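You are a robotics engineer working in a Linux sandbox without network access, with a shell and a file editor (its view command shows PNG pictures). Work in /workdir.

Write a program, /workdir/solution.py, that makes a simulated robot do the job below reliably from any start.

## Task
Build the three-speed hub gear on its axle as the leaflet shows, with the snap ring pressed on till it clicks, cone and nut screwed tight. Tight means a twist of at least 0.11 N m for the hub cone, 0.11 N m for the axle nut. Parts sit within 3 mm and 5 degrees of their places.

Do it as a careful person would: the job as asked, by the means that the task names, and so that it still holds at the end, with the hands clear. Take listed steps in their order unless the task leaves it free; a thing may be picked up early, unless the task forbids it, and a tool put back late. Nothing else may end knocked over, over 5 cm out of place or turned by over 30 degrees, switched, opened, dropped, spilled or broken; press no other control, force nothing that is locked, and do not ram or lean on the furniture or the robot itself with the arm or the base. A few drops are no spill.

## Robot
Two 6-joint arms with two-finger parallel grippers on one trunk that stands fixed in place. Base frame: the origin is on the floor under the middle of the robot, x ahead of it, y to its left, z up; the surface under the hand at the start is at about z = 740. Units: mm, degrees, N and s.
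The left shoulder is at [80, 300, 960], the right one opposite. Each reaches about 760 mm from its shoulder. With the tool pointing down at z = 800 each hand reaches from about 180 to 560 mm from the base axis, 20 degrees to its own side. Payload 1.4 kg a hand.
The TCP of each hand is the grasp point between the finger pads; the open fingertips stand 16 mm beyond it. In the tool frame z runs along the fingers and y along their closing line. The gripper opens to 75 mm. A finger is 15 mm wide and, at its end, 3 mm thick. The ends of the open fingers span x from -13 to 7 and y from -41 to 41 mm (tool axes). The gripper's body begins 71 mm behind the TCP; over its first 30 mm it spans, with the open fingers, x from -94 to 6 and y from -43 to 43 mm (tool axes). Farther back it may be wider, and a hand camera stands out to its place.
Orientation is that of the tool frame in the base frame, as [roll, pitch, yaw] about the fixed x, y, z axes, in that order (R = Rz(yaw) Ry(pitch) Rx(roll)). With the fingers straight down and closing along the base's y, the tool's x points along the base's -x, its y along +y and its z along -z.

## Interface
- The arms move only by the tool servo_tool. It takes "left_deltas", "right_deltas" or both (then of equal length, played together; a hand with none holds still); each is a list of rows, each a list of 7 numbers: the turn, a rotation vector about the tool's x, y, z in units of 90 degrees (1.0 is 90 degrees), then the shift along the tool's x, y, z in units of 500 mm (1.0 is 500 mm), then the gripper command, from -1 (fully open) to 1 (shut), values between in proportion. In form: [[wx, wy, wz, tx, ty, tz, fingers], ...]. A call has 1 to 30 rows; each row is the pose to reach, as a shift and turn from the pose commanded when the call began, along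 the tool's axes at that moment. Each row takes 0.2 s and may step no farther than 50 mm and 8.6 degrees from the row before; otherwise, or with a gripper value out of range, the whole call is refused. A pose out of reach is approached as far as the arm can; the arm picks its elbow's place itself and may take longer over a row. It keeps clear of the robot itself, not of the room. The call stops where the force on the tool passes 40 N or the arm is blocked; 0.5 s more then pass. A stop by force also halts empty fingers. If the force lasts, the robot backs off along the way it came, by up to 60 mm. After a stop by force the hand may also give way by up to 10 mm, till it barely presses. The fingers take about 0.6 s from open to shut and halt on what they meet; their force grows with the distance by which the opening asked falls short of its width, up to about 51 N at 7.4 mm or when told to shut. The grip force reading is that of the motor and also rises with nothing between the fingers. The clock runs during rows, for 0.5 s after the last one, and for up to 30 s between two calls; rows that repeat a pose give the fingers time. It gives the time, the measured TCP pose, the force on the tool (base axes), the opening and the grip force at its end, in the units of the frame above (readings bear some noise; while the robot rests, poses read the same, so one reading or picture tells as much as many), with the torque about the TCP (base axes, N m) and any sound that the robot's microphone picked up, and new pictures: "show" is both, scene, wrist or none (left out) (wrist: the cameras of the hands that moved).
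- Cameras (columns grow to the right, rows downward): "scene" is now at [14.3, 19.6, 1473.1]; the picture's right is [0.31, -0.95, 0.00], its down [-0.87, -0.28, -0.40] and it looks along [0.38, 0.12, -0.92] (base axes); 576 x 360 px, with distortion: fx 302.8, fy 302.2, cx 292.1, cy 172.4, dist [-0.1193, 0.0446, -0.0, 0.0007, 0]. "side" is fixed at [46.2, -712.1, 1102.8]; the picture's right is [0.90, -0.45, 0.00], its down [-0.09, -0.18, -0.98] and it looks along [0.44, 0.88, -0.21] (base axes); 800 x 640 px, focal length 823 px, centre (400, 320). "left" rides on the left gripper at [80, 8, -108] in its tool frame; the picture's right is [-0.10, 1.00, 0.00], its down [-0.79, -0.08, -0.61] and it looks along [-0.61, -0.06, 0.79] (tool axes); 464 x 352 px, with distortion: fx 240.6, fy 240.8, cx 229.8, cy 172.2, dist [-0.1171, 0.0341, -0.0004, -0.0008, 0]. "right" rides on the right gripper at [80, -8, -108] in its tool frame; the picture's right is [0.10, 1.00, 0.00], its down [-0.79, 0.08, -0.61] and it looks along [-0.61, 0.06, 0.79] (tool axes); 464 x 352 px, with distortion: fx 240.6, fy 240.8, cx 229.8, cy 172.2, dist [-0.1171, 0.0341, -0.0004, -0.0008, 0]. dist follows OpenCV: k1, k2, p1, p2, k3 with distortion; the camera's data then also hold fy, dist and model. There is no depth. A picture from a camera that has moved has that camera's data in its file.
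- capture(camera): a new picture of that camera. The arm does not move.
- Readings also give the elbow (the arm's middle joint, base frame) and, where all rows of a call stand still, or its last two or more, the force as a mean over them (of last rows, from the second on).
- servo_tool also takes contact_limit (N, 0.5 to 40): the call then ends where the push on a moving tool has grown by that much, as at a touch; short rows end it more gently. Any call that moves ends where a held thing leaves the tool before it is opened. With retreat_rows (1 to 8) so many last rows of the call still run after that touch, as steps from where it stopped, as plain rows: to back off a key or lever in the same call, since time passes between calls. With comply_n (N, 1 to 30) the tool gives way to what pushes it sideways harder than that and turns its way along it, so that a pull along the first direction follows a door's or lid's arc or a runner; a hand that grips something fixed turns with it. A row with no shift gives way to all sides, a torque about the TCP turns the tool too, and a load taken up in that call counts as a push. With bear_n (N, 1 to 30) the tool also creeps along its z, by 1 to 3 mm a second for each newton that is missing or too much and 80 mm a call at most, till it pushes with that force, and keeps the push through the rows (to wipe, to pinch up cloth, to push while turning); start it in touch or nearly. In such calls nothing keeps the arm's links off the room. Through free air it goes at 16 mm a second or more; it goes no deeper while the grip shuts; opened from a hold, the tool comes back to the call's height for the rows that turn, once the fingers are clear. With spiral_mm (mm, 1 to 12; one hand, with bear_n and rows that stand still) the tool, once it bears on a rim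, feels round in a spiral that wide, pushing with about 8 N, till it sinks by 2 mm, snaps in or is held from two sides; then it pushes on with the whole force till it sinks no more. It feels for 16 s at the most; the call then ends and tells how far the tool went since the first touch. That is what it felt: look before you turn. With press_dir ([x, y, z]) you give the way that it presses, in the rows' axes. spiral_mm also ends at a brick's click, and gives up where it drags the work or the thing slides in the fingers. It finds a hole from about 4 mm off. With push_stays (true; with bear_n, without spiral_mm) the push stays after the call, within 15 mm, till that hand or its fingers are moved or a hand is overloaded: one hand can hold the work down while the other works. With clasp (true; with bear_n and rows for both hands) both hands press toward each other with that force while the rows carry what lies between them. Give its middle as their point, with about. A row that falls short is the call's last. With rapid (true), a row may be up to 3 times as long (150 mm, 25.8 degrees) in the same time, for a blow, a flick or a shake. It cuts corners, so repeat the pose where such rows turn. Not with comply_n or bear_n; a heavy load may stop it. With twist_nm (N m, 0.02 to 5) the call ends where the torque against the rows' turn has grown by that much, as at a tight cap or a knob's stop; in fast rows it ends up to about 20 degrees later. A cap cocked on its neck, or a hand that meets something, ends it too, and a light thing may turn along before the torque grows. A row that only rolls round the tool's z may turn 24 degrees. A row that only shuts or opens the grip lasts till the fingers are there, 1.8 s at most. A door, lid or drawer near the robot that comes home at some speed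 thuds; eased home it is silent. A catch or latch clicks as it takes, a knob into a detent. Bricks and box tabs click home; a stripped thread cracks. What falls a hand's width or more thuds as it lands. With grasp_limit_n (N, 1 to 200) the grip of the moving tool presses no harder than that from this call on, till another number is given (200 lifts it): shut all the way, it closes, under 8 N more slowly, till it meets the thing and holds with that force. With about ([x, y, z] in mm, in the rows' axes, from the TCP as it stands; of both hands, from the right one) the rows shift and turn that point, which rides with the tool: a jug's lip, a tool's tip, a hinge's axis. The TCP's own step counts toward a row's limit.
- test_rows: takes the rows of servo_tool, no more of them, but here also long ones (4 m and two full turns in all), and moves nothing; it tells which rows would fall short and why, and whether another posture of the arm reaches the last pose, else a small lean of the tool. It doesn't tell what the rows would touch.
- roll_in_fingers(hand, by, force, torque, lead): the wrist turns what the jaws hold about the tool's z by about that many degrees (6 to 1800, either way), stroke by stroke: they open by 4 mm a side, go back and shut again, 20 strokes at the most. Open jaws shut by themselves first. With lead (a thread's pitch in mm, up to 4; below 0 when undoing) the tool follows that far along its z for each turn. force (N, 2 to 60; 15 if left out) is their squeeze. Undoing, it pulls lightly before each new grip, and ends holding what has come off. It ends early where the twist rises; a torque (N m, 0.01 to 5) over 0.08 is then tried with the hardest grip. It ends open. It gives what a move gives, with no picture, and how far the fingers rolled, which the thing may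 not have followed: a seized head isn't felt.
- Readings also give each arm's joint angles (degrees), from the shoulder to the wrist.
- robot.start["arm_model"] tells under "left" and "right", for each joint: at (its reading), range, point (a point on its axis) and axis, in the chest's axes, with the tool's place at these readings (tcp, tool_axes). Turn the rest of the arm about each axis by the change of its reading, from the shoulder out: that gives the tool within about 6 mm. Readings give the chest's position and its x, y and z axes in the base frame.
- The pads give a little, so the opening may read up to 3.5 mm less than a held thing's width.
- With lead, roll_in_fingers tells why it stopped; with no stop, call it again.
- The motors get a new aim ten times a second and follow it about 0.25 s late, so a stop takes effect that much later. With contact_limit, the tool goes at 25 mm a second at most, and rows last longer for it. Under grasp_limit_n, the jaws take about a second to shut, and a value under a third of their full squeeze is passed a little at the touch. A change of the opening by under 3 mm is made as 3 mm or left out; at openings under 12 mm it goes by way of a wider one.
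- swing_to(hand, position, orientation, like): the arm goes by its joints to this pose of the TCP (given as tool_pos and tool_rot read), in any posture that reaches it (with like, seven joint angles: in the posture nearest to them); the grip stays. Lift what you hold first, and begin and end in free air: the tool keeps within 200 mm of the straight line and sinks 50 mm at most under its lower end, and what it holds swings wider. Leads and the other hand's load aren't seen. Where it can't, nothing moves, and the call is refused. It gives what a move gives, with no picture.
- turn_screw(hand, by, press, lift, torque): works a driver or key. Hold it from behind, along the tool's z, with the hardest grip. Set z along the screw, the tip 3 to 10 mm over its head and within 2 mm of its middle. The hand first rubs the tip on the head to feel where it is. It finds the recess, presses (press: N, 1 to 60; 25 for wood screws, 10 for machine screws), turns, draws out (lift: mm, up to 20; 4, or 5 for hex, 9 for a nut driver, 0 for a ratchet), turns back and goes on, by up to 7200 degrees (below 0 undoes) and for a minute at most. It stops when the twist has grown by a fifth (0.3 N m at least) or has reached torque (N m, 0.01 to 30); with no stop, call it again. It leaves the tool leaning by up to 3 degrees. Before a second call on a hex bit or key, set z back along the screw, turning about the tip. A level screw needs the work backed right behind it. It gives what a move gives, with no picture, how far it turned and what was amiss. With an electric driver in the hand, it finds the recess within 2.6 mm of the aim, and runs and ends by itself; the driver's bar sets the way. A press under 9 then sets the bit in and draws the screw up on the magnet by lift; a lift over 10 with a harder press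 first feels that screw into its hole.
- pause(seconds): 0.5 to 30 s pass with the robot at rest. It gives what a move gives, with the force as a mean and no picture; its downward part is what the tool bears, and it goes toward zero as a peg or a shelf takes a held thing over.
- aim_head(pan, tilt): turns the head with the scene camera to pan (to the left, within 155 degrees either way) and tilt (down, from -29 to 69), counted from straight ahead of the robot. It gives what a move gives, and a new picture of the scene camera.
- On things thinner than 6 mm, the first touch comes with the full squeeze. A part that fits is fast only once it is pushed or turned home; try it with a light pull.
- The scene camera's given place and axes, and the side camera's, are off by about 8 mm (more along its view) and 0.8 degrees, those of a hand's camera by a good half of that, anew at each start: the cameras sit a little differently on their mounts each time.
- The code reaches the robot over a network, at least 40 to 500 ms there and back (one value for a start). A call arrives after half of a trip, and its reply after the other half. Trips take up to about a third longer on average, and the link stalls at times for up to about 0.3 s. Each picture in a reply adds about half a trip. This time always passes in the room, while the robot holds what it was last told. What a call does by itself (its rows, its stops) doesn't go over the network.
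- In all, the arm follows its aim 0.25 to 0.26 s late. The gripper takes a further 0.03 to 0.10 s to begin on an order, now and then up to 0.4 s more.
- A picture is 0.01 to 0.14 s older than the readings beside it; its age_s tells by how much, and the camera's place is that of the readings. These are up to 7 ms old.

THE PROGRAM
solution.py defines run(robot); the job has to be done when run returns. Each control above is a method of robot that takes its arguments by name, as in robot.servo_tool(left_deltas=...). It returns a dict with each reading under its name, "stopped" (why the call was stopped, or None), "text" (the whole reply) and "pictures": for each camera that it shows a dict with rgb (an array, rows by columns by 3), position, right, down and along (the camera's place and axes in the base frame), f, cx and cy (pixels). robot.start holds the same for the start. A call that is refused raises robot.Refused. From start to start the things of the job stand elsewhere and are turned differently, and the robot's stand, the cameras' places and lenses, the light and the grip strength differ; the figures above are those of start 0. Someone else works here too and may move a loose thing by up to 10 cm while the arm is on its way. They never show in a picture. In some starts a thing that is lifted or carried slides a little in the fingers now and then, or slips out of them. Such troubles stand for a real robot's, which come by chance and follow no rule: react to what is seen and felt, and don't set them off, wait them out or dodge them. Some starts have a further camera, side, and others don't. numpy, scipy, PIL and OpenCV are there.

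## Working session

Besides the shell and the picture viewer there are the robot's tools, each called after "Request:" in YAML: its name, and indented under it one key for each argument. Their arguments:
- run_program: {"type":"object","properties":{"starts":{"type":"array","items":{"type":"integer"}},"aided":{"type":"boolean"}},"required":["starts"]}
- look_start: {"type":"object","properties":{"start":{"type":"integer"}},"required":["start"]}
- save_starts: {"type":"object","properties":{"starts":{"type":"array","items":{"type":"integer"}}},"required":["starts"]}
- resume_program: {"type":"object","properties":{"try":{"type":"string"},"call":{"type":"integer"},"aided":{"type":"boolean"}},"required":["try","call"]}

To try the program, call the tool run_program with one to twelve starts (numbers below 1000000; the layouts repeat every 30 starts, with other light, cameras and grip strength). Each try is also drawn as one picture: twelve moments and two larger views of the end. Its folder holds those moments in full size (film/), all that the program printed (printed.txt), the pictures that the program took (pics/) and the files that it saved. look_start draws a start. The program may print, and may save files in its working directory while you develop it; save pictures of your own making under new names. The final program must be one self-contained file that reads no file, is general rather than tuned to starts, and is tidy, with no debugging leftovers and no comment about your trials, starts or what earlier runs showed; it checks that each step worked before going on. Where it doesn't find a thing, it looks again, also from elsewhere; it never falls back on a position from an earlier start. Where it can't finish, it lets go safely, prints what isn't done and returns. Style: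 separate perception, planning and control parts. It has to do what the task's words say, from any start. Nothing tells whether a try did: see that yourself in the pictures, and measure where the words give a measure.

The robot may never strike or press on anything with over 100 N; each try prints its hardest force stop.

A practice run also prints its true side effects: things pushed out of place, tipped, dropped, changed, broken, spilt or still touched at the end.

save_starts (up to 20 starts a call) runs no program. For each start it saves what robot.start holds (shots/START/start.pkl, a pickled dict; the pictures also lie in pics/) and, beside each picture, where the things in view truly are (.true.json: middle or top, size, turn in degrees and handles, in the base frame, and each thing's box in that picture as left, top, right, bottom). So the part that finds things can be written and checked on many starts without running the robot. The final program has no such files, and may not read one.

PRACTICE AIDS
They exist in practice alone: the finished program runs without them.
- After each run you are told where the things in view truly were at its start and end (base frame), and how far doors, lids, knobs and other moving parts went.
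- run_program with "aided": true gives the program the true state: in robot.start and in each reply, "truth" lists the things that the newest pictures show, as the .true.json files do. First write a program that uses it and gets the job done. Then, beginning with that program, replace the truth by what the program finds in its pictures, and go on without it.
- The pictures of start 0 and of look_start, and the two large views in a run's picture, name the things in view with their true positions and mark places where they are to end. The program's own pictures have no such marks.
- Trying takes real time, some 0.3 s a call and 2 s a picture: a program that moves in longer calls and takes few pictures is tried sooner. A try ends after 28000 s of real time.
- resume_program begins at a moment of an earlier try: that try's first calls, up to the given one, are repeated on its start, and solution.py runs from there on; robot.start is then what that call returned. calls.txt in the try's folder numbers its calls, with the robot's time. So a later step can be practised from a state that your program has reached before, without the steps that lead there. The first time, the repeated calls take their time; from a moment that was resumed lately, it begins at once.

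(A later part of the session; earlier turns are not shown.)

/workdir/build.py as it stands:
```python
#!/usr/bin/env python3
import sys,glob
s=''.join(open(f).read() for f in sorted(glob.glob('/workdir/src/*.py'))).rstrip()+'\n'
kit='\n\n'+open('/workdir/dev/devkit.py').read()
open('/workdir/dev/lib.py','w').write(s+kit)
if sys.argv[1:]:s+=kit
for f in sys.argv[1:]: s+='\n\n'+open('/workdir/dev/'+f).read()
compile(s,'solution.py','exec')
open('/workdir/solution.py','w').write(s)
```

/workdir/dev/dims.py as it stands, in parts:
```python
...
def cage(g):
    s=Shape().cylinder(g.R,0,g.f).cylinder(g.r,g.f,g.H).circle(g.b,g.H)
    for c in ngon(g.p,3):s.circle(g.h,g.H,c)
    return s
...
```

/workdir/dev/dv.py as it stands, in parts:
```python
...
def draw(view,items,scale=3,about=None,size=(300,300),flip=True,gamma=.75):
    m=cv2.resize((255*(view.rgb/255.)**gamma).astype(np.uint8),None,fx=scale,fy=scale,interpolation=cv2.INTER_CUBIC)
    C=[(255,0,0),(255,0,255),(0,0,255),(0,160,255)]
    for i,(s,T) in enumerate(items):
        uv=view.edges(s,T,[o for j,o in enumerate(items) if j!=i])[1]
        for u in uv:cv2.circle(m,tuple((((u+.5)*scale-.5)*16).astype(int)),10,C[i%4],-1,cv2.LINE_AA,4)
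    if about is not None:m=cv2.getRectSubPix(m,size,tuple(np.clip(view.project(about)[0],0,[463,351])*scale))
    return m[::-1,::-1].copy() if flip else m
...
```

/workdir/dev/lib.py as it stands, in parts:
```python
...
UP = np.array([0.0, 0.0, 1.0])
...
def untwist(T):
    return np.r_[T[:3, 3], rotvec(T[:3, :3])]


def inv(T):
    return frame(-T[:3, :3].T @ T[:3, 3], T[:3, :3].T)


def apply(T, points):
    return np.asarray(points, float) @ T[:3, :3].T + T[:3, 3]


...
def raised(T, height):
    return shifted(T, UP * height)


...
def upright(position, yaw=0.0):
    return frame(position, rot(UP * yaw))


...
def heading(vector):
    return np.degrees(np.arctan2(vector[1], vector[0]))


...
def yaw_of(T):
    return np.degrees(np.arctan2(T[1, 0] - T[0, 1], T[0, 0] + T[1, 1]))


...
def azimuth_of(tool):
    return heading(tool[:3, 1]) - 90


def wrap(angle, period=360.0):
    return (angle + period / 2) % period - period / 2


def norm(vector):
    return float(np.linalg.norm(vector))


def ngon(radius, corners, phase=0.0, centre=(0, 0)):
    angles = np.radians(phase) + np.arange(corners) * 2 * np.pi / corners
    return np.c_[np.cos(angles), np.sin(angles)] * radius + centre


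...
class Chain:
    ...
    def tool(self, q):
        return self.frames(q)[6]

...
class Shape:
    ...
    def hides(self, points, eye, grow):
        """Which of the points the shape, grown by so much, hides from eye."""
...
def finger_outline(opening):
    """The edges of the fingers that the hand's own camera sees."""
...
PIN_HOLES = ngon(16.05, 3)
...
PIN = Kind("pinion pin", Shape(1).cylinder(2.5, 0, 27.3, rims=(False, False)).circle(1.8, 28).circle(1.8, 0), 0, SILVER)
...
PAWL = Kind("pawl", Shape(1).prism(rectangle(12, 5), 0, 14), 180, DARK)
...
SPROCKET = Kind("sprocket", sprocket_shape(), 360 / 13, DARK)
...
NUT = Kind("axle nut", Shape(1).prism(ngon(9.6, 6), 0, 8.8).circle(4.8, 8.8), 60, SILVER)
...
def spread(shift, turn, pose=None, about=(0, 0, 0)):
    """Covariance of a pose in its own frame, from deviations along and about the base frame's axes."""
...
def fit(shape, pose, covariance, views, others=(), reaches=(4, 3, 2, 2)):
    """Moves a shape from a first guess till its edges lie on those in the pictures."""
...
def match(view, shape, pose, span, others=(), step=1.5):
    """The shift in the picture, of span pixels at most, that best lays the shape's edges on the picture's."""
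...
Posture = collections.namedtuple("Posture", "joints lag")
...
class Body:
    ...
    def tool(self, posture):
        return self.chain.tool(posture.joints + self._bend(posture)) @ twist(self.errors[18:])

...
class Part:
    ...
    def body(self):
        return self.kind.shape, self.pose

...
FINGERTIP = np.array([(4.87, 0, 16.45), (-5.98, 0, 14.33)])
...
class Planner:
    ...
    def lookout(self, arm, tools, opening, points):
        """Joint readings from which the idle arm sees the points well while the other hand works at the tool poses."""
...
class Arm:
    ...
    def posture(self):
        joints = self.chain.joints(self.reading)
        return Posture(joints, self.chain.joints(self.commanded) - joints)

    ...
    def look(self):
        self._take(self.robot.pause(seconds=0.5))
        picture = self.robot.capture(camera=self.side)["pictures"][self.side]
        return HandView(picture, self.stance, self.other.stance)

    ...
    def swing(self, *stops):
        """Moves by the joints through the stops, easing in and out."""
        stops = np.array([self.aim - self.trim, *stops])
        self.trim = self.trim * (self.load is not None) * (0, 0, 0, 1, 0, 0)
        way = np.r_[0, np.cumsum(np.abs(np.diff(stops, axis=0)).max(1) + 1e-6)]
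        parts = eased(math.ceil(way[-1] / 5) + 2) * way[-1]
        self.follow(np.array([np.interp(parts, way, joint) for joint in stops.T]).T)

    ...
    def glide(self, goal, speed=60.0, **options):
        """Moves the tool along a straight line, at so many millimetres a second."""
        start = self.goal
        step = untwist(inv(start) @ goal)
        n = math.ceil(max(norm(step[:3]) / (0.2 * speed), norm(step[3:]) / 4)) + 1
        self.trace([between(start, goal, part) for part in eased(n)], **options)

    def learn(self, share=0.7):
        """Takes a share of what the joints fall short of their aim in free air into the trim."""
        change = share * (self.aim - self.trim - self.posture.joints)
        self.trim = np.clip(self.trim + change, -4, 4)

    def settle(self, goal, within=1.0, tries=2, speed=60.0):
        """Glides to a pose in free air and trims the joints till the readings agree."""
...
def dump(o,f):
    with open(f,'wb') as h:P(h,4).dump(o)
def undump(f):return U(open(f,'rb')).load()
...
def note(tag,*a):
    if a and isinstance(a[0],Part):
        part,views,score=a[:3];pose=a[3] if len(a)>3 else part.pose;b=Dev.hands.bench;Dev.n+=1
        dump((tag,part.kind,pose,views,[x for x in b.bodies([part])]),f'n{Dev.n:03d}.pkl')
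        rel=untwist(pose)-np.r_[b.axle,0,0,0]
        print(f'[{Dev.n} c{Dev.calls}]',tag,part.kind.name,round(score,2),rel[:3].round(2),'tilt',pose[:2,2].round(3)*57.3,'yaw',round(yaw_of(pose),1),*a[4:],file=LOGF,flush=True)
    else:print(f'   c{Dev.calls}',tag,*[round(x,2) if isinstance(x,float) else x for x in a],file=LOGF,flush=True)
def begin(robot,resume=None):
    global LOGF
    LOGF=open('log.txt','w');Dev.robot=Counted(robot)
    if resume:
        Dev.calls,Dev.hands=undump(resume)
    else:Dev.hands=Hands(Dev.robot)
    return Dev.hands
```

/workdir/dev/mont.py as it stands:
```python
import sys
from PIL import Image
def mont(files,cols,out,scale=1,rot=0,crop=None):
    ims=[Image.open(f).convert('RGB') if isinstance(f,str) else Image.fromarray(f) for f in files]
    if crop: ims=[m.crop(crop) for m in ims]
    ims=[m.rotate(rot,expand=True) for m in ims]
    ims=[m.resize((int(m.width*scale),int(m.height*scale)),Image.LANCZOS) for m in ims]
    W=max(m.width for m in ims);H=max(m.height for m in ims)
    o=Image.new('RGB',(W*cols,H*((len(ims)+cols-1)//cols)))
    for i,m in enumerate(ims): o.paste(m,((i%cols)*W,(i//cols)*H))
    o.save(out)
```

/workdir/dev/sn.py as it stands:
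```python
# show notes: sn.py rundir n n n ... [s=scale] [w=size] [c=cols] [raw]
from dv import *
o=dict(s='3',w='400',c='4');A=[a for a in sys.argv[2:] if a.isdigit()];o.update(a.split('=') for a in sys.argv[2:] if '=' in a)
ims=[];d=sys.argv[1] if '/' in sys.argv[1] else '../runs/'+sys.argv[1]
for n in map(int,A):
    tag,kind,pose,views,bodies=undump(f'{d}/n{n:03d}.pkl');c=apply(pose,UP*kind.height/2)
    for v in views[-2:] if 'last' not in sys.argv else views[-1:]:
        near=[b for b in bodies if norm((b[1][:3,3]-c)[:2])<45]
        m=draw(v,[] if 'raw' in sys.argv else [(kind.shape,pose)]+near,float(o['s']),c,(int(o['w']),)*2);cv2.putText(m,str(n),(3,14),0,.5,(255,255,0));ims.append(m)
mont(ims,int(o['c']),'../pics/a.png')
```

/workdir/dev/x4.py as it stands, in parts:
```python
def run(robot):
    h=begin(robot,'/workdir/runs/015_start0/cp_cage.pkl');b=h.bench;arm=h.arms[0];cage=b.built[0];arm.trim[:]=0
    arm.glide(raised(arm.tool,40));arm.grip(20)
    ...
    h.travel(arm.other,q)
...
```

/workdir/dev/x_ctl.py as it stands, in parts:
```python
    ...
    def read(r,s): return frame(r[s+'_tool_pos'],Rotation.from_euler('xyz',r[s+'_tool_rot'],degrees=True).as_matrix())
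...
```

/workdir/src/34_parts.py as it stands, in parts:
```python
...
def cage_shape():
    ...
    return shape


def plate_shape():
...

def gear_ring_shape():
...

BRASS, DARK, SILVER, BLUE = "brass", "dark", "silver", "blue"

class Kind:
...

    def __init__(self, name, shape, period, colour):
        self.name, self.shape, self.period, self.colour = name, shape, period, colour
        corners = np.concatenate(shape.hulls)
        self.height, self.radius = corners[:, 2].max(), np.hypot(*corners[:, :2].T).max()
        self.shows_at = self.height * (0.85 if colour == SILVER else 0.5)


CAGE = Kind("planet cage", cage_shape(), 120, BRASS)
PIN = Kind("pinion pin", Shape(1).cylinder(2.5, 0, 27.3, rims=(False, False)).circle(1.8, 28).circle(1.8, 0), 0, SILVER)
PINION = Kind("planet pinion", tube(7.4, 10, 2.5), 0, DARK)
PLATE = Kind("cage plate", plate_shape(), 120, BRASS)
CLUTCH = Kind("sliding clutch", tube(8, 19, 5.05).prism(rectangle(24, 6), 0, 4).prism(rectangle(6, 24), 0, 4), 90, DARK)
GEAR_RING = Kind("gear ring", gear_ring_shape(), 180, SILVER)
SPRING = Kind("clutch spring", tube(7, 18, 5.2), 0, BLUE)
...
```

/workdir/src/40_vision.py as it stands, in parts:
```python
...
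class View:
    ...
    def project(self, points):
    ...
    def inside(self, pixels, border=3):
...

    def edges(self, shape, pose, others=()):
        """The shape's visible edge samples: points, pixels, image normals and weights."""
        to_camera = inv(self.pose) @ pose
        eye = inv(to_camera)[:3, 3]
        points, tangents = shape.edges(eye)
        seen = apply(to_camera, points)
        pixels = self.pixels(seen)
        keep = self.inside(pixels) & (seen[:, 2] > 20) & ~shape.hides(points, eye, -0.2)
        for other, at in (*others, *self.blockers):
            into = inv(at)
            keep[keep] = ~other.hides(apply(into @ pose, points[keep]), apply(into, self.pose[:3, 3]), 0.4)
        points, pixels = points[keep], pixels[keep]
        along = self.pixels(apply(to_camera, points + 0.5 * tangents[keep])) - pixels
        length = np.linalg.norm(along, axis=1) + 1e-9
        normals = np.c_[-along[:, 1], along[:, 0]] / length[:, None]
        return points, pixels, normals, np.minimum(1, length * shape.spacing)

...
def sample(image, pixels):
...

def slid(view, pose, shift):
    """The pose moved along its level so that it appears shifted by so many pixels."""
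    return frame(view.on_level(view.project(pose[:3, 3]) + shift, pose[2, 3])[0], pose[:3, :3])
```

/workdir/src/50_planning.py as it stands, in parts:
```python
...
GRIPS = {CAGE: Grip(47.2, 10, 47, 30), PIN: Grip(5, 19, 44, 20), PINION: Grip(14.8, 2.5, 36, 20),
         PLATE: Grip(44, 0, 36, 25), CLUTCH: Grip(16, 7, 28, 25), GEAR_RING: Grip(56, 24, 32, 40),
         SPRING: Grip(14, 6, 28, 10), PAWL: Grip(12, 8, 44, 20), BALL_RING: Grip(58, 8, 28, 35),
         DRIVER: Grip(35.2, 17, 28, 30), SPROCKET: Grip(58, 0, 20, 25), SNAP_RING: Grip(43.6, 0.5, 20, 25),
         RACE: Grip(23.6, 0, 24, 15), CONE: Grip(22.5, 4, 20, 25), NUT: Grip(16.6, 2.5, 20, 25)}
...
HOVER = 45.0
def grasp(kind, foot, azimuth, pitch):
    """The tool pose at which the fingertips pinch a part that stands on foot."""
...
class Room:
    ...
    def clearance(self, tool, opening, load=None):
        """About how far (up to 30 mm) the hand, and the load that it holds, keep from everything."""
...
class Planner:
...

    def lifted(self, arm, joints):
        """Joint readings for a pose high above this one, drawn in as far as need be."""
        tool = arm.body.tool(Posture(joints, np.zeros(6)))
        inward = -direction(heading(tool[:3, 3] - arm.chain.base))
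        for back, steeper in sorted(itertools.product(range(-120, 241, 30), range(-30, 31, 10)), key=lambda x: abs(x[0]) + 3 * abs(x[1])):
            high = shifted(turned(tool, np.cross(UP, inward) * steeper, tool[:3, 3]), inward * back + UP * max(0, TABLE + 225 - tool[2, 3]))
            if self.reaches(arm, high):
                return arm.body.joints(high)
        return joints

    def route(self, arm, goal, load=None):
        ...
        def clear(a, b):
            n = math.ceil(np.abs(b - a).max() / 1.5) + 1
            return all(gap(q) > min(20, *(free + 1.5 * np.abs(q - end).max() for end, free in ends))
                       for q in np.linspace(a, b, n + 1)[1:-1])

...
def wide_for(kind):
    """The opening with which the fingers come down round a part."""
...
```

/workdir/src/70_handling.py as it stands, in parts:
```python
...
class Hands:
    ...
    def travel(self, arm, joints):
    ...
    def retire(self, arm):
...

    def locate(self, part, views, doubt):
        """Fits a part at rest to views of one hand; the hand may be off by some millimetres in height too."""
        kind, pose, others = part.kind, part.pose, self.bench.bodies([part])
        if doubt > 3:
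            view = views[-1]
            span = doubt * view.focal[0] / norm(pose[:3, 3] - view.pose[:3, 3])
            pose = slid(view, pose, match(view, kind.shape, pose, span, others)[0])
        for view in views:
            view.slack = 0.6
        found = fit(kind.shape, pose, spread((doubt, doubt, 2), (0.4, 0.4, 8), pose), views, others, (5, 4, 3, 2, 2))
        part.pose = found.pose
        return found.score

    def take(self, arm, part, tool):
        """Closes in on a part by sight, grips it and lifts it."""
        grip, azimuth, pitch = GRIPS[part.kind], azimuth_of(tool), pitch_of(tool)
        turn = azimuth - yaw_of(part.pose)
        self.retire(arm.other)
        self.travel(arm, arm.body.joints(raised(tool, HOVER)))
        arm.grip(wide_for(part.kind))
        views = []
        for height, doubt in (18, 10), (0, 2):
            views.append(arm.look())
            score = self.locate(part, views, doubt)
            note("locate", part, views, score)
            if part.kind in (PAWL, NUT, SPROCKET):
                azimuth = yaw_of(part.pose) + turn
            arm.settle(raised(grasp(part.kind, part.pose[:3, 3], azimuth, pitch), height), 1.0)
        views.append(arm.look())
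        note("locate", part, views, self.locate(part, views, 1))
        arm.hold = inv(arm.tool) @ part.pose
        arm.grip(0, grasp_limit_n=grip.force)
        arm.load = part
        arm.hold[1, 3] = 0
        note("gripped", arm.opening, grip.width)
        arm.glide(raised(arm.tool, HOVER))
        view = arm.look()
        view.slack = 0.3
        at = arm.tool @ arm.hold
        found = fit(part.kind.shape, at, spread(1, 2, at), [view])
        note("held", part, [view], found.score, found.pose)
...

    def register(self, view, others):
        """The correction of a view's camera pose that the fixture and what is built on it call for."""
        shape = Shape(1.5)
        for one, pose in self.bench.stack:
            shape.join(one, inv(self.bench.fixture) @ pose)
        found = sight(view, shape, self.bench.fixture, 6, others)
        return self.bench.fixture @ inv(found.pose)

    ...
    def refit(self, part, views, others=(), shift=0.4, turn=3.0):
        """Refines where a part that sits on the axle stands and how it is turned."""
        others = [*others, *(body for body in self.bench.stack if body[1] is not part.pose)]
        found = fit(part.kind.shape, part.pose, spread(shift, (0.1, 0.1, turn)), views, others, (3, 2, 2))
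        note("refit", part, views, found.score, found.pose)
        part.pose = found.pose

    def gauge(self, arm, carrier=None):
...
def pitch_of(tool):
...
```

View /workdir/pics/a.png

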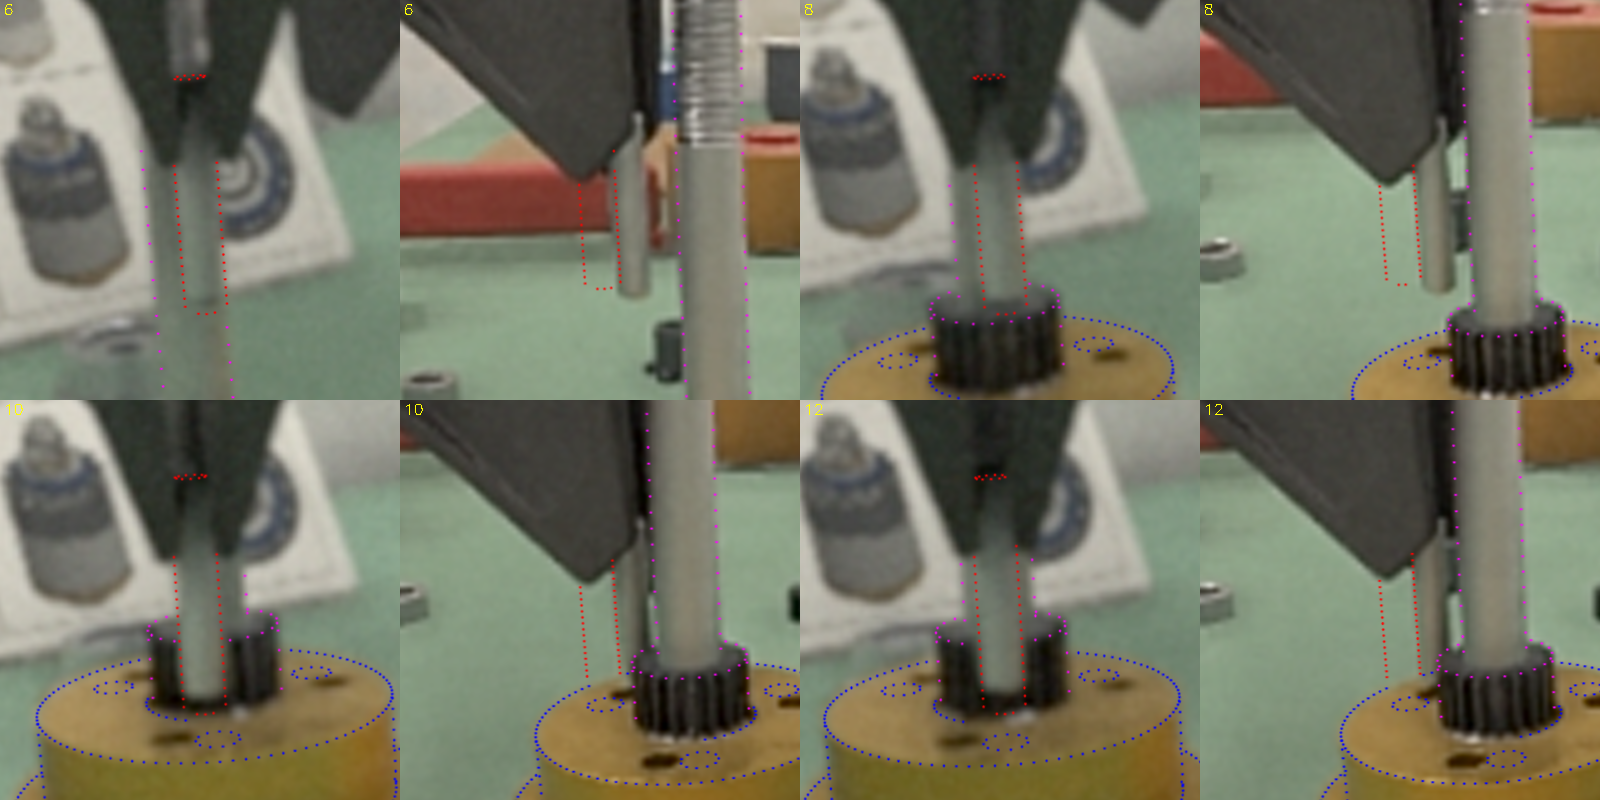

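```bash
cd /workdir; python3 - <<'E'
p='src/34_parts.py';s=open(p).read()
s=s.replace('''    def __init__(self, name, shape, period, colour):
        self.name, self.shape, self.period, self.colour = name, shape, period, colour
''','''    def __init__(self, name, shape, period, colour, marks=None):
        self.name, self.shape, self.period, self.colour, self.marks = name, shape, period, colour, marks
''')
s=s.replace('''BRASS, DARK, SILVER, BLUE =''','''Marks = collections.namedtuple("Marks", "radius width phase")
Marks.__doc__ = "Holes or slots in a part's top: their distance from its axis, and their width and bearing in degrees."
BRASS, DARK, SILVER, BLUE =''')
s=s.replace('cage_shape(), 120, BRASS)','cage_shape(), 120, BRASS, Marks(16.05, 18, 0))').replace('plate_shape(), 120, BRASS)','plate_shape(), 120, BRASS, Marks(16.05, 18, 0))').replace('gear_ring_shape(), 180, SILVER)','gear_ring_shape(), 180, SILVER, Marks(17.7, 42, 90))')
open(p,'w').write(s)
p='src/40_vision.py';s=open(p).read()
s=s.replace('''        keep = self.inside(pixels) & (seen[:, 2] > 20) & ~shape.hides(points, eye, -0.2)
        for other, at in (*others, *self.blockers):
            into = inv(at)
            keep[keep] = ~other.hides(apply(into @ pose, points[keep]), apply(into, self.pose[:3, 3]), 0.4)
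''','''        keep = self.inside(pixels) & (seen[:, 2] > 20) & ~shape.hides(points, eye, -0.2)
        keep[keep] = self.sees(apply(pose, points[keep]), others)
''')
s=s.replace('''    def edges(self, shape, pose, others=()):''','''    def sees(self, points, others):
        """Which of the points neither the other bodies nor the hands hide."""
        free = np.ones(len(points), bool)
        for shape, pose in (*others, *self.blockers):
            into = inv(pose)
            free[free] = ~shape.hides(apply(into, points[free]), apply(into, self.pose[:3, 3]), 0.4)
        return free

    def edges(self, shape, pose, others=()):''')
s=s.replace('''def slid(''','''def by_marks(kind, pose, views, others=(), span=180):
    """The pose turned about its axis, by span at most, so that the holes in its top lie on the dark marks seen there."""
    radius, width, phase = kind.marks
    rings = [np.c_[ngon(radius + offset, 360, phase), np.full(360, kind.height + 0.5)] for offset in (-1, 0, 1)]
    points, inner = apply(pose, np.concatenate(rings)) - 0.5 * UP, np.abs(wrap(np.arange(360))) < width / 2
    around = ~inner & (np.abs(wrap(np.arange(360))) < width / 2 + 12)
    contrast, weight = np.zeros(360), np.zeros(360)
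    for view in views:
        pixels = view.project(points)
        seen = (view.inside(pixels) & view.sees(points + 0.5 * UP, others)).reshape(3, 360).all(0)
        light = np.log(sample(view.image, pixels[None])[0].sum(1) + 30).reshape(3, 360).mean(0)
        (inside, share), (outside, rest) = ([circular(values, window) for values in (light * seen, seen)] for window in (inner, around))
        trust = (share > 0.8) * (rest > 0.45) / norm(pose[:3, 3] - view.pose[:3, 3])
        contrast += trust * (outside / (rest + 1e-6) - inside / (share + 1e-6))
        weight += trust
    period = round(kind.period)
    merit = contrast.reshape(-1, period).sum(0) / (weight.reshape(-1, period).sum(0) + 1e-3)
    turns = wrap(np.arange(period), period)
    best = np.argmax(np.where(np.abs(turns) <= span, merit, -9))
    near = np.abs(wrap(turns - turns[best], period)) < 8
    top = np.maximum(merit - 0.7 * merit[best], 0) * near
    if merit[best] <= 0:
        return pose, 0.0
    return pose @ upright((0, 0, 0), turns[best] + wrap(turns - turns[best], period) @ top / top.sum()), float(merit[best])


def circular(values, window):
    """The mean of values round a circle under a window, for each turn of the window."""
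    return np.fft.irfft(np.fft.rfft(values) * np.fft.rfft(window / window.sum()))


def slid(''')
open(p,'w').write(s)
E
./build.py; cd dev; cat > /tmp/a.py <<'E'
import sys;sys.path.insert(0,'/workdir/dev')
from dv import *
for d,ns in(('015_start0',(1,2,3,4,7,9,13)),('019_start0',(5,7,9,11))):
  for n in ns:
    tag,kind,pose,views,bodies=undump(f'../runs/{d}/n{n:03d}.pkl')
    print(d,n,tag,[(round(yaw_of(p),1),round(m,2)) for p,m in [by_marks(kind,pose,vs,bodies) for vs in [views]+[[v] for v in views]]])
E
python3 /tmp/a.py
```

```text
015_start0 1 locate [(np.float64(10.3), 0.5), (np.float64(10.3), 0.5)]
015_start0 2 locate [(np.float64(10.4), 0.2), (np.float64(10.7), 0.24), (np.float64(9.9), 0.16)]
015_start0 3 locate [(np.float64(10.6), 0.15), (np.float64(11.0), 0.24), (np.float64(10.2), 0.15), (np.float64(10.2), 0.05)]
015_start0 4 held [(np.float64(11.4), 0.08), (np.float64(11.4), 0.08)]
015_start0 7 gauge [(np.float64(10.8), 0.13), (np.float64(10.5), 0.11), (np.float64(11.5), 0.21)]
015_start0 9 gauge [(np.float64(10.5), 0.13), (np.float64(10.6), 0.1), (np.float64(10.2), 0.22)]
015_start0 13 gauge [(np.float64(8.7), 0.17), (np.float64(9.2), 0.13), (np.float64(8.9), 0.28)]
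019_start0 5 refit [(np.float64(9.5), 0.59), (np.float64(9.9), 0.56), (np.float64(9.0), 0.56)]
019_start0 7 refit [(np.float64(9.3), 0.54), (np.float64(9.4), 0.43), (np.float64(9.4), 0.62)]
019_start0 9 refit [(np.float64(9.1), 0.46), (np.float64(9.7), 0.33), (np.float64(9.0), 0.57)]
019_start0 11 refit [(np.float64(8.8), 0.44), (np.float64(9.5), 0.31), (np.float64(8.6), 0.56)]
```

```bash
cd /workdir; python3 - <<'E'
p='src/70_handling.py';s=open(p).read()
a=s.index("    def locate(");b=s.index("    def register(")
s=s[:a]+'''    def locate(self, part, views, doubt):
        """Fits a part at rest to views of one hand; the hand may be off by some millimetres in height too."""
        kind, pose, others = part.kind, part.pose, self.bench.bodies([part])
        if doubt > 3:
            spans = [doubt * view.focal[0] / norm(pose[:3, 3] - view.pose[:3, 3]) for view in views]
            pose = np.mean([slid(view, pose, match(view, kind.shape, pose, span, others)[0]) for view, span in zip(views, spans)], 0)
        for view in views:
            view.slack = 0.4
        found = fit(kind.shape, pose, spread((doubt, doubt, 3), (0.4, 0.4, 8), pose), views, others, (5, 4, 3, 2, 2))
        part.pose = by_marks(kind, found.pose, views[:2], others)[0] if kind.marks else found.pose
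        note("locate", part, views, found.score)
        return found.score

    def take(self, arm, part, tool):
        """Closes in on a part by sight, grips it and lifts it."""
        grip, azimuth, pitch = GRIPS[part.kind], azimuth_of(tool), pitch_of(tool)
        turn = azimuth - yaw_of(part.pose)
        self.retire(arm.other)
        first, second = self.planner.vantages(arm, raised(tool, HOVER))
        self.travel(arm, first)
        arm.grip(wide_for(part.kind))
        views = [arm.look()]
        arm.swing(second)
        for heights, doubt in ((HOVER, 16), 10), ((0,), 2):
            views.append(arm.look())
            self.locate(part, views, doubt)
            if part.kind in (PAWL, NUT, SPROCKET):
                azimuth = yaw_of(part.pose) + turn
            for height in heights:
                arm.settle(raised(grasp(part.kind, part.pose[:3, 3], azimuth, pitch), height), 1.0 + height / 8)
        arm.hold = inv(arm.tool) @ part.pose
        arm.grip(0, grasp_limit_n=grip.force)
        arm.load = part
        arm.hold[1, 3] = 0
        note("gripped", arm.opening, grip.width)
        arm.glide(raised(arm.goal, HOVER))
        arm.learn()
        view = arm.look()
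        view.slack = 0.3
        at = arm.tool @ arm.hold
        found = fit(part.kind.shape, at, spread(1, 2, at), [view])
        note("held", part, [view], found.score, found.pose, untwist(inv(at) @ found.pose))
        arm.hold = inv(arm.tool) @ found.pose

'''+s[b:]
s=s.replace('''        found = fit(part.kind.shape, part.pose, spread(shift, (0.1, 0.1, turn)), views, others, (3, 2, 2))
        note("refit", part, views, found.score, found.pose)
        part.pose = found.pose
''','''        found = fit(part.kind.shape, part.pose, spread(shift, (0.1, 0.1, turn)), views, others, (3, 2, 2))
        part.pose = by_marks(part.kind, found.pose, views, others)[0] if part.kind.marks else found.pose
        note("refit", part, views, found.score)
''')
open(p,'w').write(s)
p='src/50_planning.py';s=open(p).read()
s=s.replace('''    def lifted(''','''    def vantages(self, arm, tool):
        """Joint readings to either side of a hovering pose, from which its camera tells how far off a part is."""
        room, joints = self.room(other=arm.other), arm.body.joints(tool)
        step = np.eye(6)[0] * np.degrees(12 / norm((tool[:3, 3] - arm.chain.base)[:2]))

        def free(side):
            return side * len(list(itertools.takewhile(
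                lambda k: room.clearance(arm.body.tool(Posture(joints + side * k * step, np.zeros(6))), 60) > 8, range(1, 5))))

        left, right = free(1), free(-1)
        ends = [joints + step * min(left, max(3, 6 + right)), joints + step * max(right, min(-3, left - 6))]
        return sorted(ends, key=lambda end: abs(end[0] - arm.aim[0]))

    def lifted(''')
s=s.replace("free + 1.5 * np.abs(q - end).max()","free + 0.5 * np.abs(q - end).max()")
open(p,'w').write(s)
E
./build.py x4.py
```

```text
(no output)
```

Request:
resume_program:
  try: "015_start0"
  call: 160

```text
start 0: the program ran to its end; ended at 291 s after 46 calls; force stops 0; side effects: hub pin0 is still touched; picture: runs/020_start0/film.png
truly, at the start (base frame, mm): planet cage middle [369.0, 134.0, 749.0], turned -79.0 degrees; pinion pin middle [384.0, -37.0, 764.0], turned -88.0 degrees; planet pinion middle [455.0, 141.0, 745.0], turned 22.0 degrees; pinion pin middle [385.0, -77.0, 764.0], turned -88.0 degrees; planet pinion middle [498.0, 298.0, 745.0], turned 144.0 degrees; pinion pin middle [387.0, -117.0, 764.0], turned -88.0 degrees; planet pinion middle [307.0, 232.0, 745.0], turned 96.0 degrees; cage plate middle [441.0, -50.0, 762.0], turned -48.0 degrees; sliding clutch middle [444.0, 341.0, 749.0], turned 67.0 degrees; gear ring middle [308.0, 426.0, 760.0], turned -89.0 degrees; clutch spring middle [626.0, -198.0, 749.0], turned -124.0 degrees; pawl middle [251.0, -50.0, 747.0], turned -121.0 degrees; pawl middle [488.0, 14.0, 742.0], turned 155.0 degrees; ball ring middle [590.0, 136.0, 750.0], turned -142.0 degrees; sprocket driver middle [613.0, 18.0, 754.0], turned 65.0 degrees; sprocket middle [464.0, -134.0, 762.0], turned -78.0 degrees
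truly, at the end (base frame, mm): planet cage middle [458.0, 80.0, 791.0], turned -79.0 degrees; pinion pin middle [448.0, 84.0, 820.0], turned -70.0 degrees; planet pinion middle [455.0, 141.0, 745.0], turned 22.0 degrees; pinion pin middle [385.0, -78.0, 764.0], turned -88.0 degrees; planet pinion middle [498.0, 298.0, 745.0], turned 144.0 degrees; pinion pin middle [386.0, -118.0, 764.0], turned -88.0 degrees; planet pinion middle [307.0, 232.0, 745.0], turned 96.0 degrees; cage plate middle [441.0, -51.0, 762.0], turned -48.0 degrees; sliding clutch middle [444.0, 341.0, 749.0], turned 67.0 degrees; gear ring middle [308.0, 426.0, 760.0], turned -89.0 degrees; clutch spring middle [626.0, -198.0, 749.0], turned -124.0 degrees; pawl middle [251.0, -50.0, 747.0], turned -121.0 degrees; pawl middle [488.0, 14.0, 742.0], turned 155.0 degrees; ball ring middle [590.0, 136.0, 750.0], turned -142.0 degrees; sprocket driver middle [613.0, 18.0, 754.0], turned 65.0 degrees; sprocket middle [464.0, -134.0, 762.0], turned -78.0 degrees
```

```bash
cd /workdir; cat runs/020_start0/log.txt; cd dev; rm -f ../pics/a.png; python3 sn.py 020_start0 1 2 5 9 s=5 w=400
```

```text
   c162 way left -46.89 -28.0
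[1 c170] locate pinion pin 0.77 [ -78.69 -115.46    9.59] tilt [-0. -0.] yaw 1.1
[2 c174] locate pinion pin 0.72 [ -78.42 -114.86    9.95] tilt [-0.  0.] yaw 1.1
   c178 gripped 3.9 5
[3 c181] held pinion pin 0.75 [ -77.4  -114.11   55.25] tilt [ 0.23 -0.69] yaw 0.9 [ 0.41 -0.26  0.97  0.47  0.23 -0.  ]
checkpoint pintaken call 181 t 10
[4 c188] refit planet cage 0.67 [ 0.48  0.11 41.51] tilt [0.11 0.  ] yaw 9.2
[5 c188] gauge pinion pin 0.61 [-12.28   8.82  91.26] tilt [2.58 0.8 ] yaw 18.8
   c188 seat [-9.65 12.55 46.6 ]
[6 c194] refit planet cage 0.77 [ 0.51  0.19 41.48] tilt [0.11 0.  ] yaw 8.9
[7 c194] gauge pinion pin 0.53 [-8.78 17.64 72.74] tilt [-0.92  0.97] yaw 19.2
   c194 seat [-9.56 12.68 46.6 ]
[8 c200] refit planet cage 0.76 [ 0.51  0.21 41.45] tilt [0.11 0.  ] yaw 9.0
[9 c200] gauge pinion pin 0.58 [-9.43 13.42 64.14] tilt [-0.8 -0. ] yaw 19.1
   c200 seat [-9.59 12.68 46.6 ]
[10 c206] refit planet cage 0.75 [ 0.49  0.22 41.43] tilt [0.06 0.06] yaw 8.8
[11 c206] gauge pinion pin 0.63 [-10.1   11.22  63.19] tilt [-0.97 -0.74] yaw 18.7
checkpoint pinover call 206 t 23
```

View /workdir/pics/a.png

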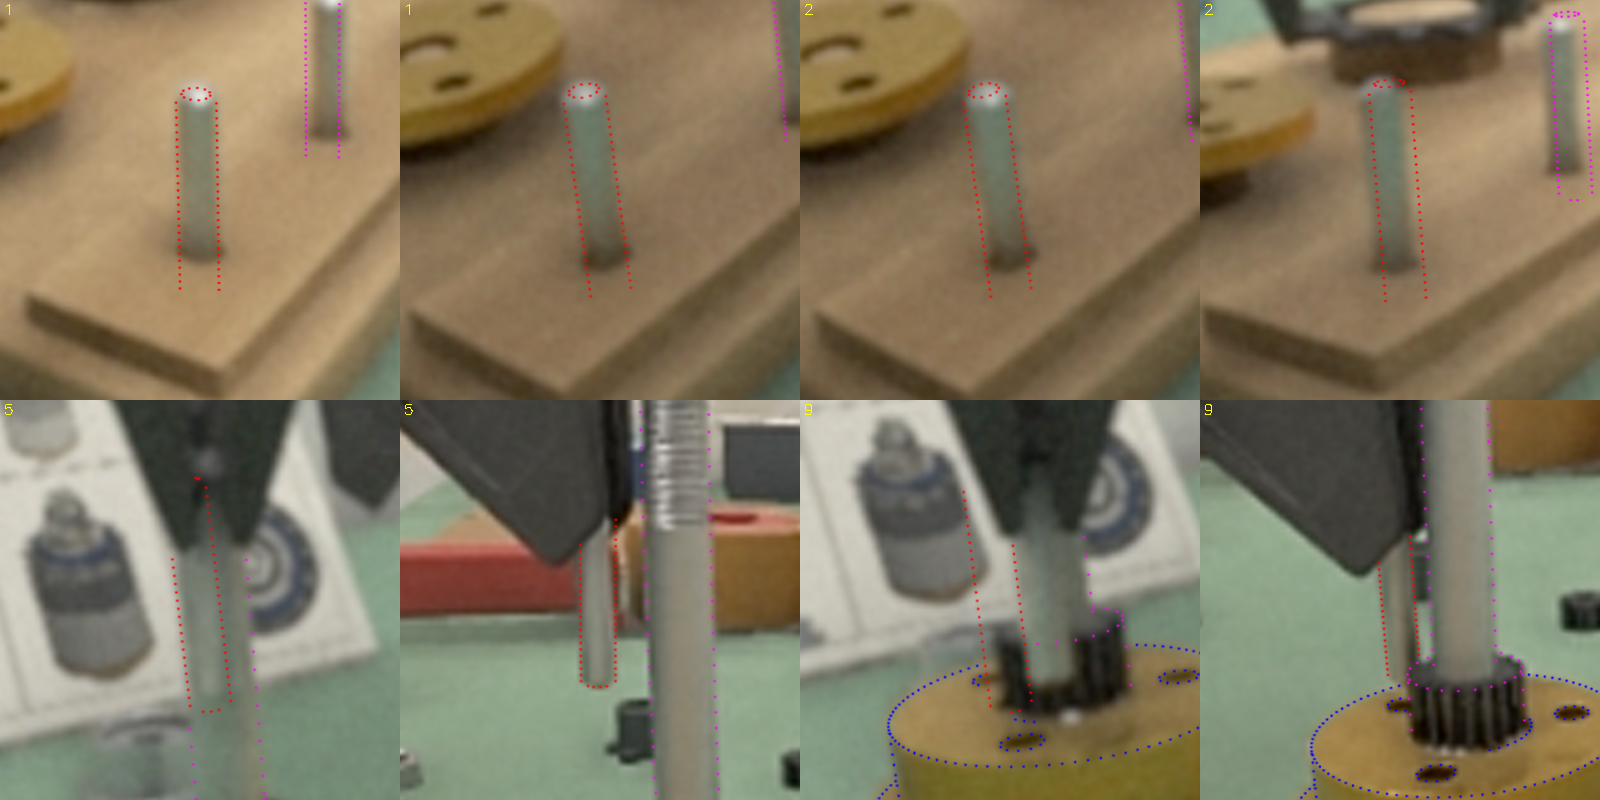

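```bash
cd /workdir/dev; cat > /tmp/a.py <<'E'
import sys;sys.path.insert(0,'/workdir/dev')
from dv import *
ims=[]
for d,n in(('019_start0',6),('020_start0',5),('015_start0',6),('015_start0',13)):
    tag,kind,pose,views,bodies=undump(f'../runs/{d}/n{n:03d}.pkl')
    T=views[0].blockers[0][1];op=views[0].own.opening
    print(d,'hold',untwist(inv(T)@pose)[:3],'az',azimuth_of(T),'obs',heading(pose[:3,3]-views[1].pose[:3,3]),norm(pose[:3,3]-views[1].pose[:3,3]),'tip',apply(T,FINGERTIP[0])-pose[:3,3],op)
    for v in views:
        v.blockers=[];ims.append(draw(v,[(finger_outline(op),T)],5,apply(T,(0,0,0)),(400,400)))
b=views[0].own.body;print(b.errors.reshape(4,6),untwist(b.mount))
mont(ims,4,'../pics/a.png')
E
rm -f ../pics/a.png; python3 /tmp/a.py
```

```text
019_start0 hold [18.05  0.37 28.44] az -29.311933057534716 obs 93.89910263304724 206.02336101953082 tip [ 0.76 -0.98 17.78] 3.9
020_start0 hold [17.94  1.74 32.04] az -29.05186004998079 obs 92.3485508791187 207.3725051890364 tip [-2.39 -0.72 20.26] 3.9
015_start0 hold [14.62  0.1  22.97] az -31.947958256805506 obs 58.58316881185942 263.4883809549007 tip [ 1.61 -1.05 11.57] 46.5
015_start0 hold [14.58 -0.   23.71] az -32.84650063318841 obs 58.07451411255633 306.9007841414965 tip [ 1.32 -0.79 12.03] 46.5
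[[-1.12 -0.15 -0.92 -0.41 -0.83 -1.84]
 [ 0.    0.03  0.12  0.54  0.73  0.4 ]
 [ 0.01  0.    0.02 -0.11 -0.15  0.1 ]
 [ 1.44  2.   -2.26 -0.01 -0.41 -0.15]] [  84.66    3.28 -101.29  -28.81  -31.66   91.84]
```

View /workdir/pics/a.png

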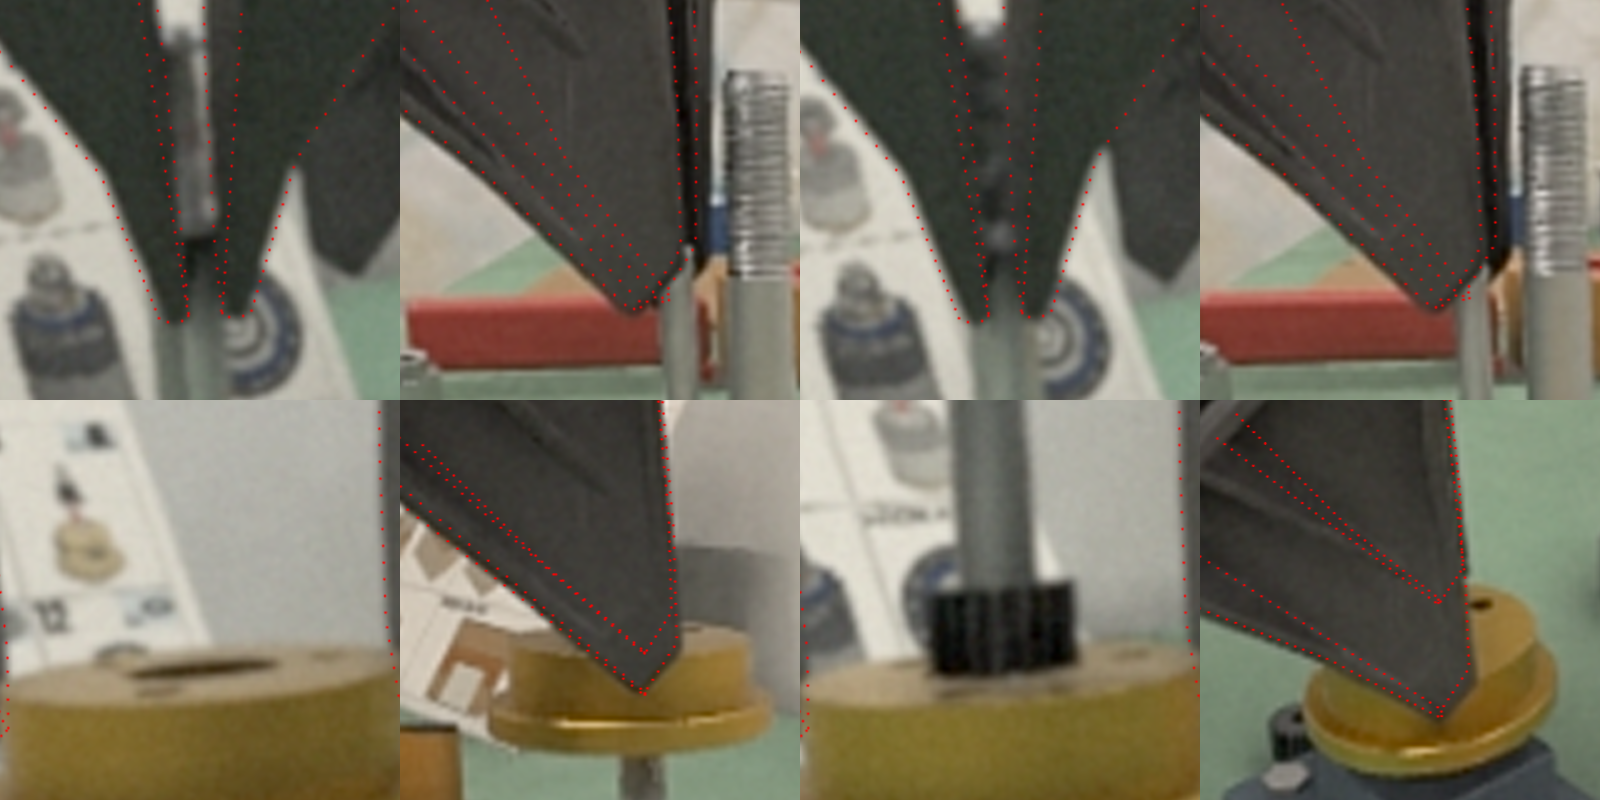

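```bash
cd /workdir; cat > dev/x5.py <<'E'
def run(robot):
    h=begin(robot,'/workdir/runs/015_start0/cp_cage.pkl');b=h.bench;arm=h.arms[0];cage=b.built[0];arm.trim[:]=0
    arm.glide(raised(arm.tool,40));arm.grip(20)
    part=b.on_tray[0];seat=upright(apply(cage.pose,np.r_[PIN_HOLES[1],5]))
    way=h.planner.way(part,seat,0,45,[44]);note('prior',part.pose[:3,3]-b.axle)
    h.retire(arm.other);h.retire=lambda a:None;grip=arm.grip;S=[]
    def snap(tag):
        S.append((tag,[arm.look(),arm.other.look()],arm.tool,part.pose));note(tag,apply(arm.tool,FINGERTIP[0])-part.pose[:3,3],arm.opening,arm.posture.lag)
    def g2(o,**k):
        if o==0:
            h.travel(arm.other,h.planner.lookout(arm.other,[raised(way.pick,z) for z in(45,0)],21,np.array([part.pose[:3,3]+UP*z for z in(0,20,50)])))
            snap('open');grip(o,**k);snap('shut')
            for i in range(3):arm.glide(raised(arm.goal,4),20);snap('up')
        else:grip(o,**k)
    arm.grip=g2
    h.take(arm,part,way.pick);snap('high');dump(S,'S.pkl')
E
./build.py x5.py
```

```text
(no output)
```

Request:
resume_program:
  try: "015_start0"
  call: 160

```text
start 0: the program ran to its end; ended at 287 s after 49 calls; force stops 0; side effects: hub pin0 is still touched; picture: runs/021_start0/film.png
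truly, at the start (base frame, mm): planet cage middle [369.0, 134.0, 749.0], turned -79.0 degrees; pinion pin middle [384.0, -37.0, 764.0], turned -88.0 degrees; planet pinion middle [455.0, 141.0, 745.0], turned 22.0 degrees; pinion pin middle [385.0, -77.0, 764.0], turned -88.0 degrees; planet pinion middle [498.0, 298.0, 745.0], turned 144.0 degrees; pinion pin middle [387.0, -117.0, 764.0], turned -88.0 degrees; planet pinion middle [307.0, 232.0, 745.0], turned 96.0 degrees; cage plate middle [441.0, -50.0, 762.0], turned -48.0 degrees; sliding clutch middle [444.0, 341.0, 749.0], turned 67.0 degrees; gear ring middle [308.0, 426.0, 760.0], turned -89.0 degrees; clutch spring middle [626.0, -198.0, 749.0], turned -124.0 degrees; pawl middle [251.0, -50.0, 747.0], turned -121.0 degrees; pawl middle [488.0, 14.0, 742.0], turned 155.0 degrees; ball ring middle [590.0, 136.0, 750.0], turned -142.0 degrees; sprocket driver middle [613.0, 18.0, 754.0], turned 65.0 degrees; sprocket middle [464.0, -134.0, 762.0], turned -78.0 degrees
truly, at the end (base frame, mm): planet cage middle [458.0, 80.0, 791.0], turned -79.0 degrees; pinion pin middle [382.0, -36.0, 820.0], turned -89.0 degrees; planet pinion middle [455.0, 141.0, 745.0], turned 22.0 degrees; pinion pin middle [385.0, -78.0, 764.0], turned -88.0 degrees; planet pinion middle [498.0, 298.0, 745.0], turned 144.0 degrees; pinion pin middle [386.0, -118.0, 764.0], turned -88.0 degrees; planet pinion middle [307.0, 232.0, 745.0], turned 96.0 degrees; cage plate middle [441.0, -50.0, 762.0], turned -48.0 degrees; sliding clutch middle [444.0, 341.0, 749.0], turned 67.0 degrees; gear ring middle [308.0, 426.0, 760.0], turned -89.0 degrees; clutch spring middle [626.0, -198.0, 749.0], turned -124.0 degrees; pawl middle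 [251.0, -50.0, 747.0], turned -121.0 degrees; pawl middle [488.0, 14.0, 742.0], turned 155.0 degrees; ball ring middle [590.0, 136.0, 750.0], turned -142.0 degrees; sprocket driver middle [613.0, 18.0, 754.0], turned 65.0 degrees; sprocket middle [464.0, -134.0, 762.0], turned -78.0 degrees
```

```bash
cd /workdir; cat runs/021_start0/log.txt; cd dev; cat > /tmp/a.py <<'E'
import sys;sys.path.insert(0,'/workdir/dev')
from dv import *
S=undump('../runs/021_start0/S.pkl');ims=[]
for k in(0,1):
  for tag,views,T,pose in S[:4]+S[-1:]:
    v=views[k];v.blockers=[];ims.append(draw(v,[(finger_outline(views[0].own.opening),T),(PIN.shape,pose)],6,apply(T,(10,0,20)),(320,360)))
print(heading(pose[:3,3]-v.pose[:3,3]),norm(pose[:3,3]-v.pose[:3,3]))
mont(ims,5,'../pics/a.png')
E
rm -f ../pics/a.png; python3 /tmp/a.py
```

```text
   c162 prior [ -76.9  -116.87   10.  ]
[1 c170] locate pinion pin 0.79 [ -78.34 -115.75    9.26] tilt [-0.06 -0.  ] yaw 1.1
[2 c174] locate pinion pin 0.64 [ -77.77 -115.15    9.56] tilt [-0.  0.] yaw 1.1
   c182 open [-0.21  0.13 19.19] 21.4 [ 0.14 -0.28 -0.05  0.7   0.56 -0.3 ]
   c187 shut [-0.76  0.44 19.33] 3.9 [ 0.2  -0.18 -0.12  0.57  0.63 -0.34]
   c192 up [-0.99  0.36 23.54] 3.9 [ 0.15 -0.13 -0.18  0.55  0.65 -0.21]
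   c197 up [-1.71  0.29 27.56] 3.9 [ 0.   -0.02 -0.49  0.97  0.16 -0.01]
   c202 up [-2.35  1.02 29.73] 3.9 [ 0.01 -0.25 -0.35  0.69  0.    0.41]
   c202 gripped 3.9 5
[3 c205] held pinion pin 0.75 [ -78.67 -113.34   67.01] tilt [ 0.11 -1.09] yaw 0.7 [ 0.35 -0.18  0.93  0.85 -0.04 -0.  ]
   c209 high [-2.12  2.88 75.51] 3.9 [-0.11  0.15 -0.68  0.73 -0.5   0.19]
69.16993147216641 265.0760180589811
```

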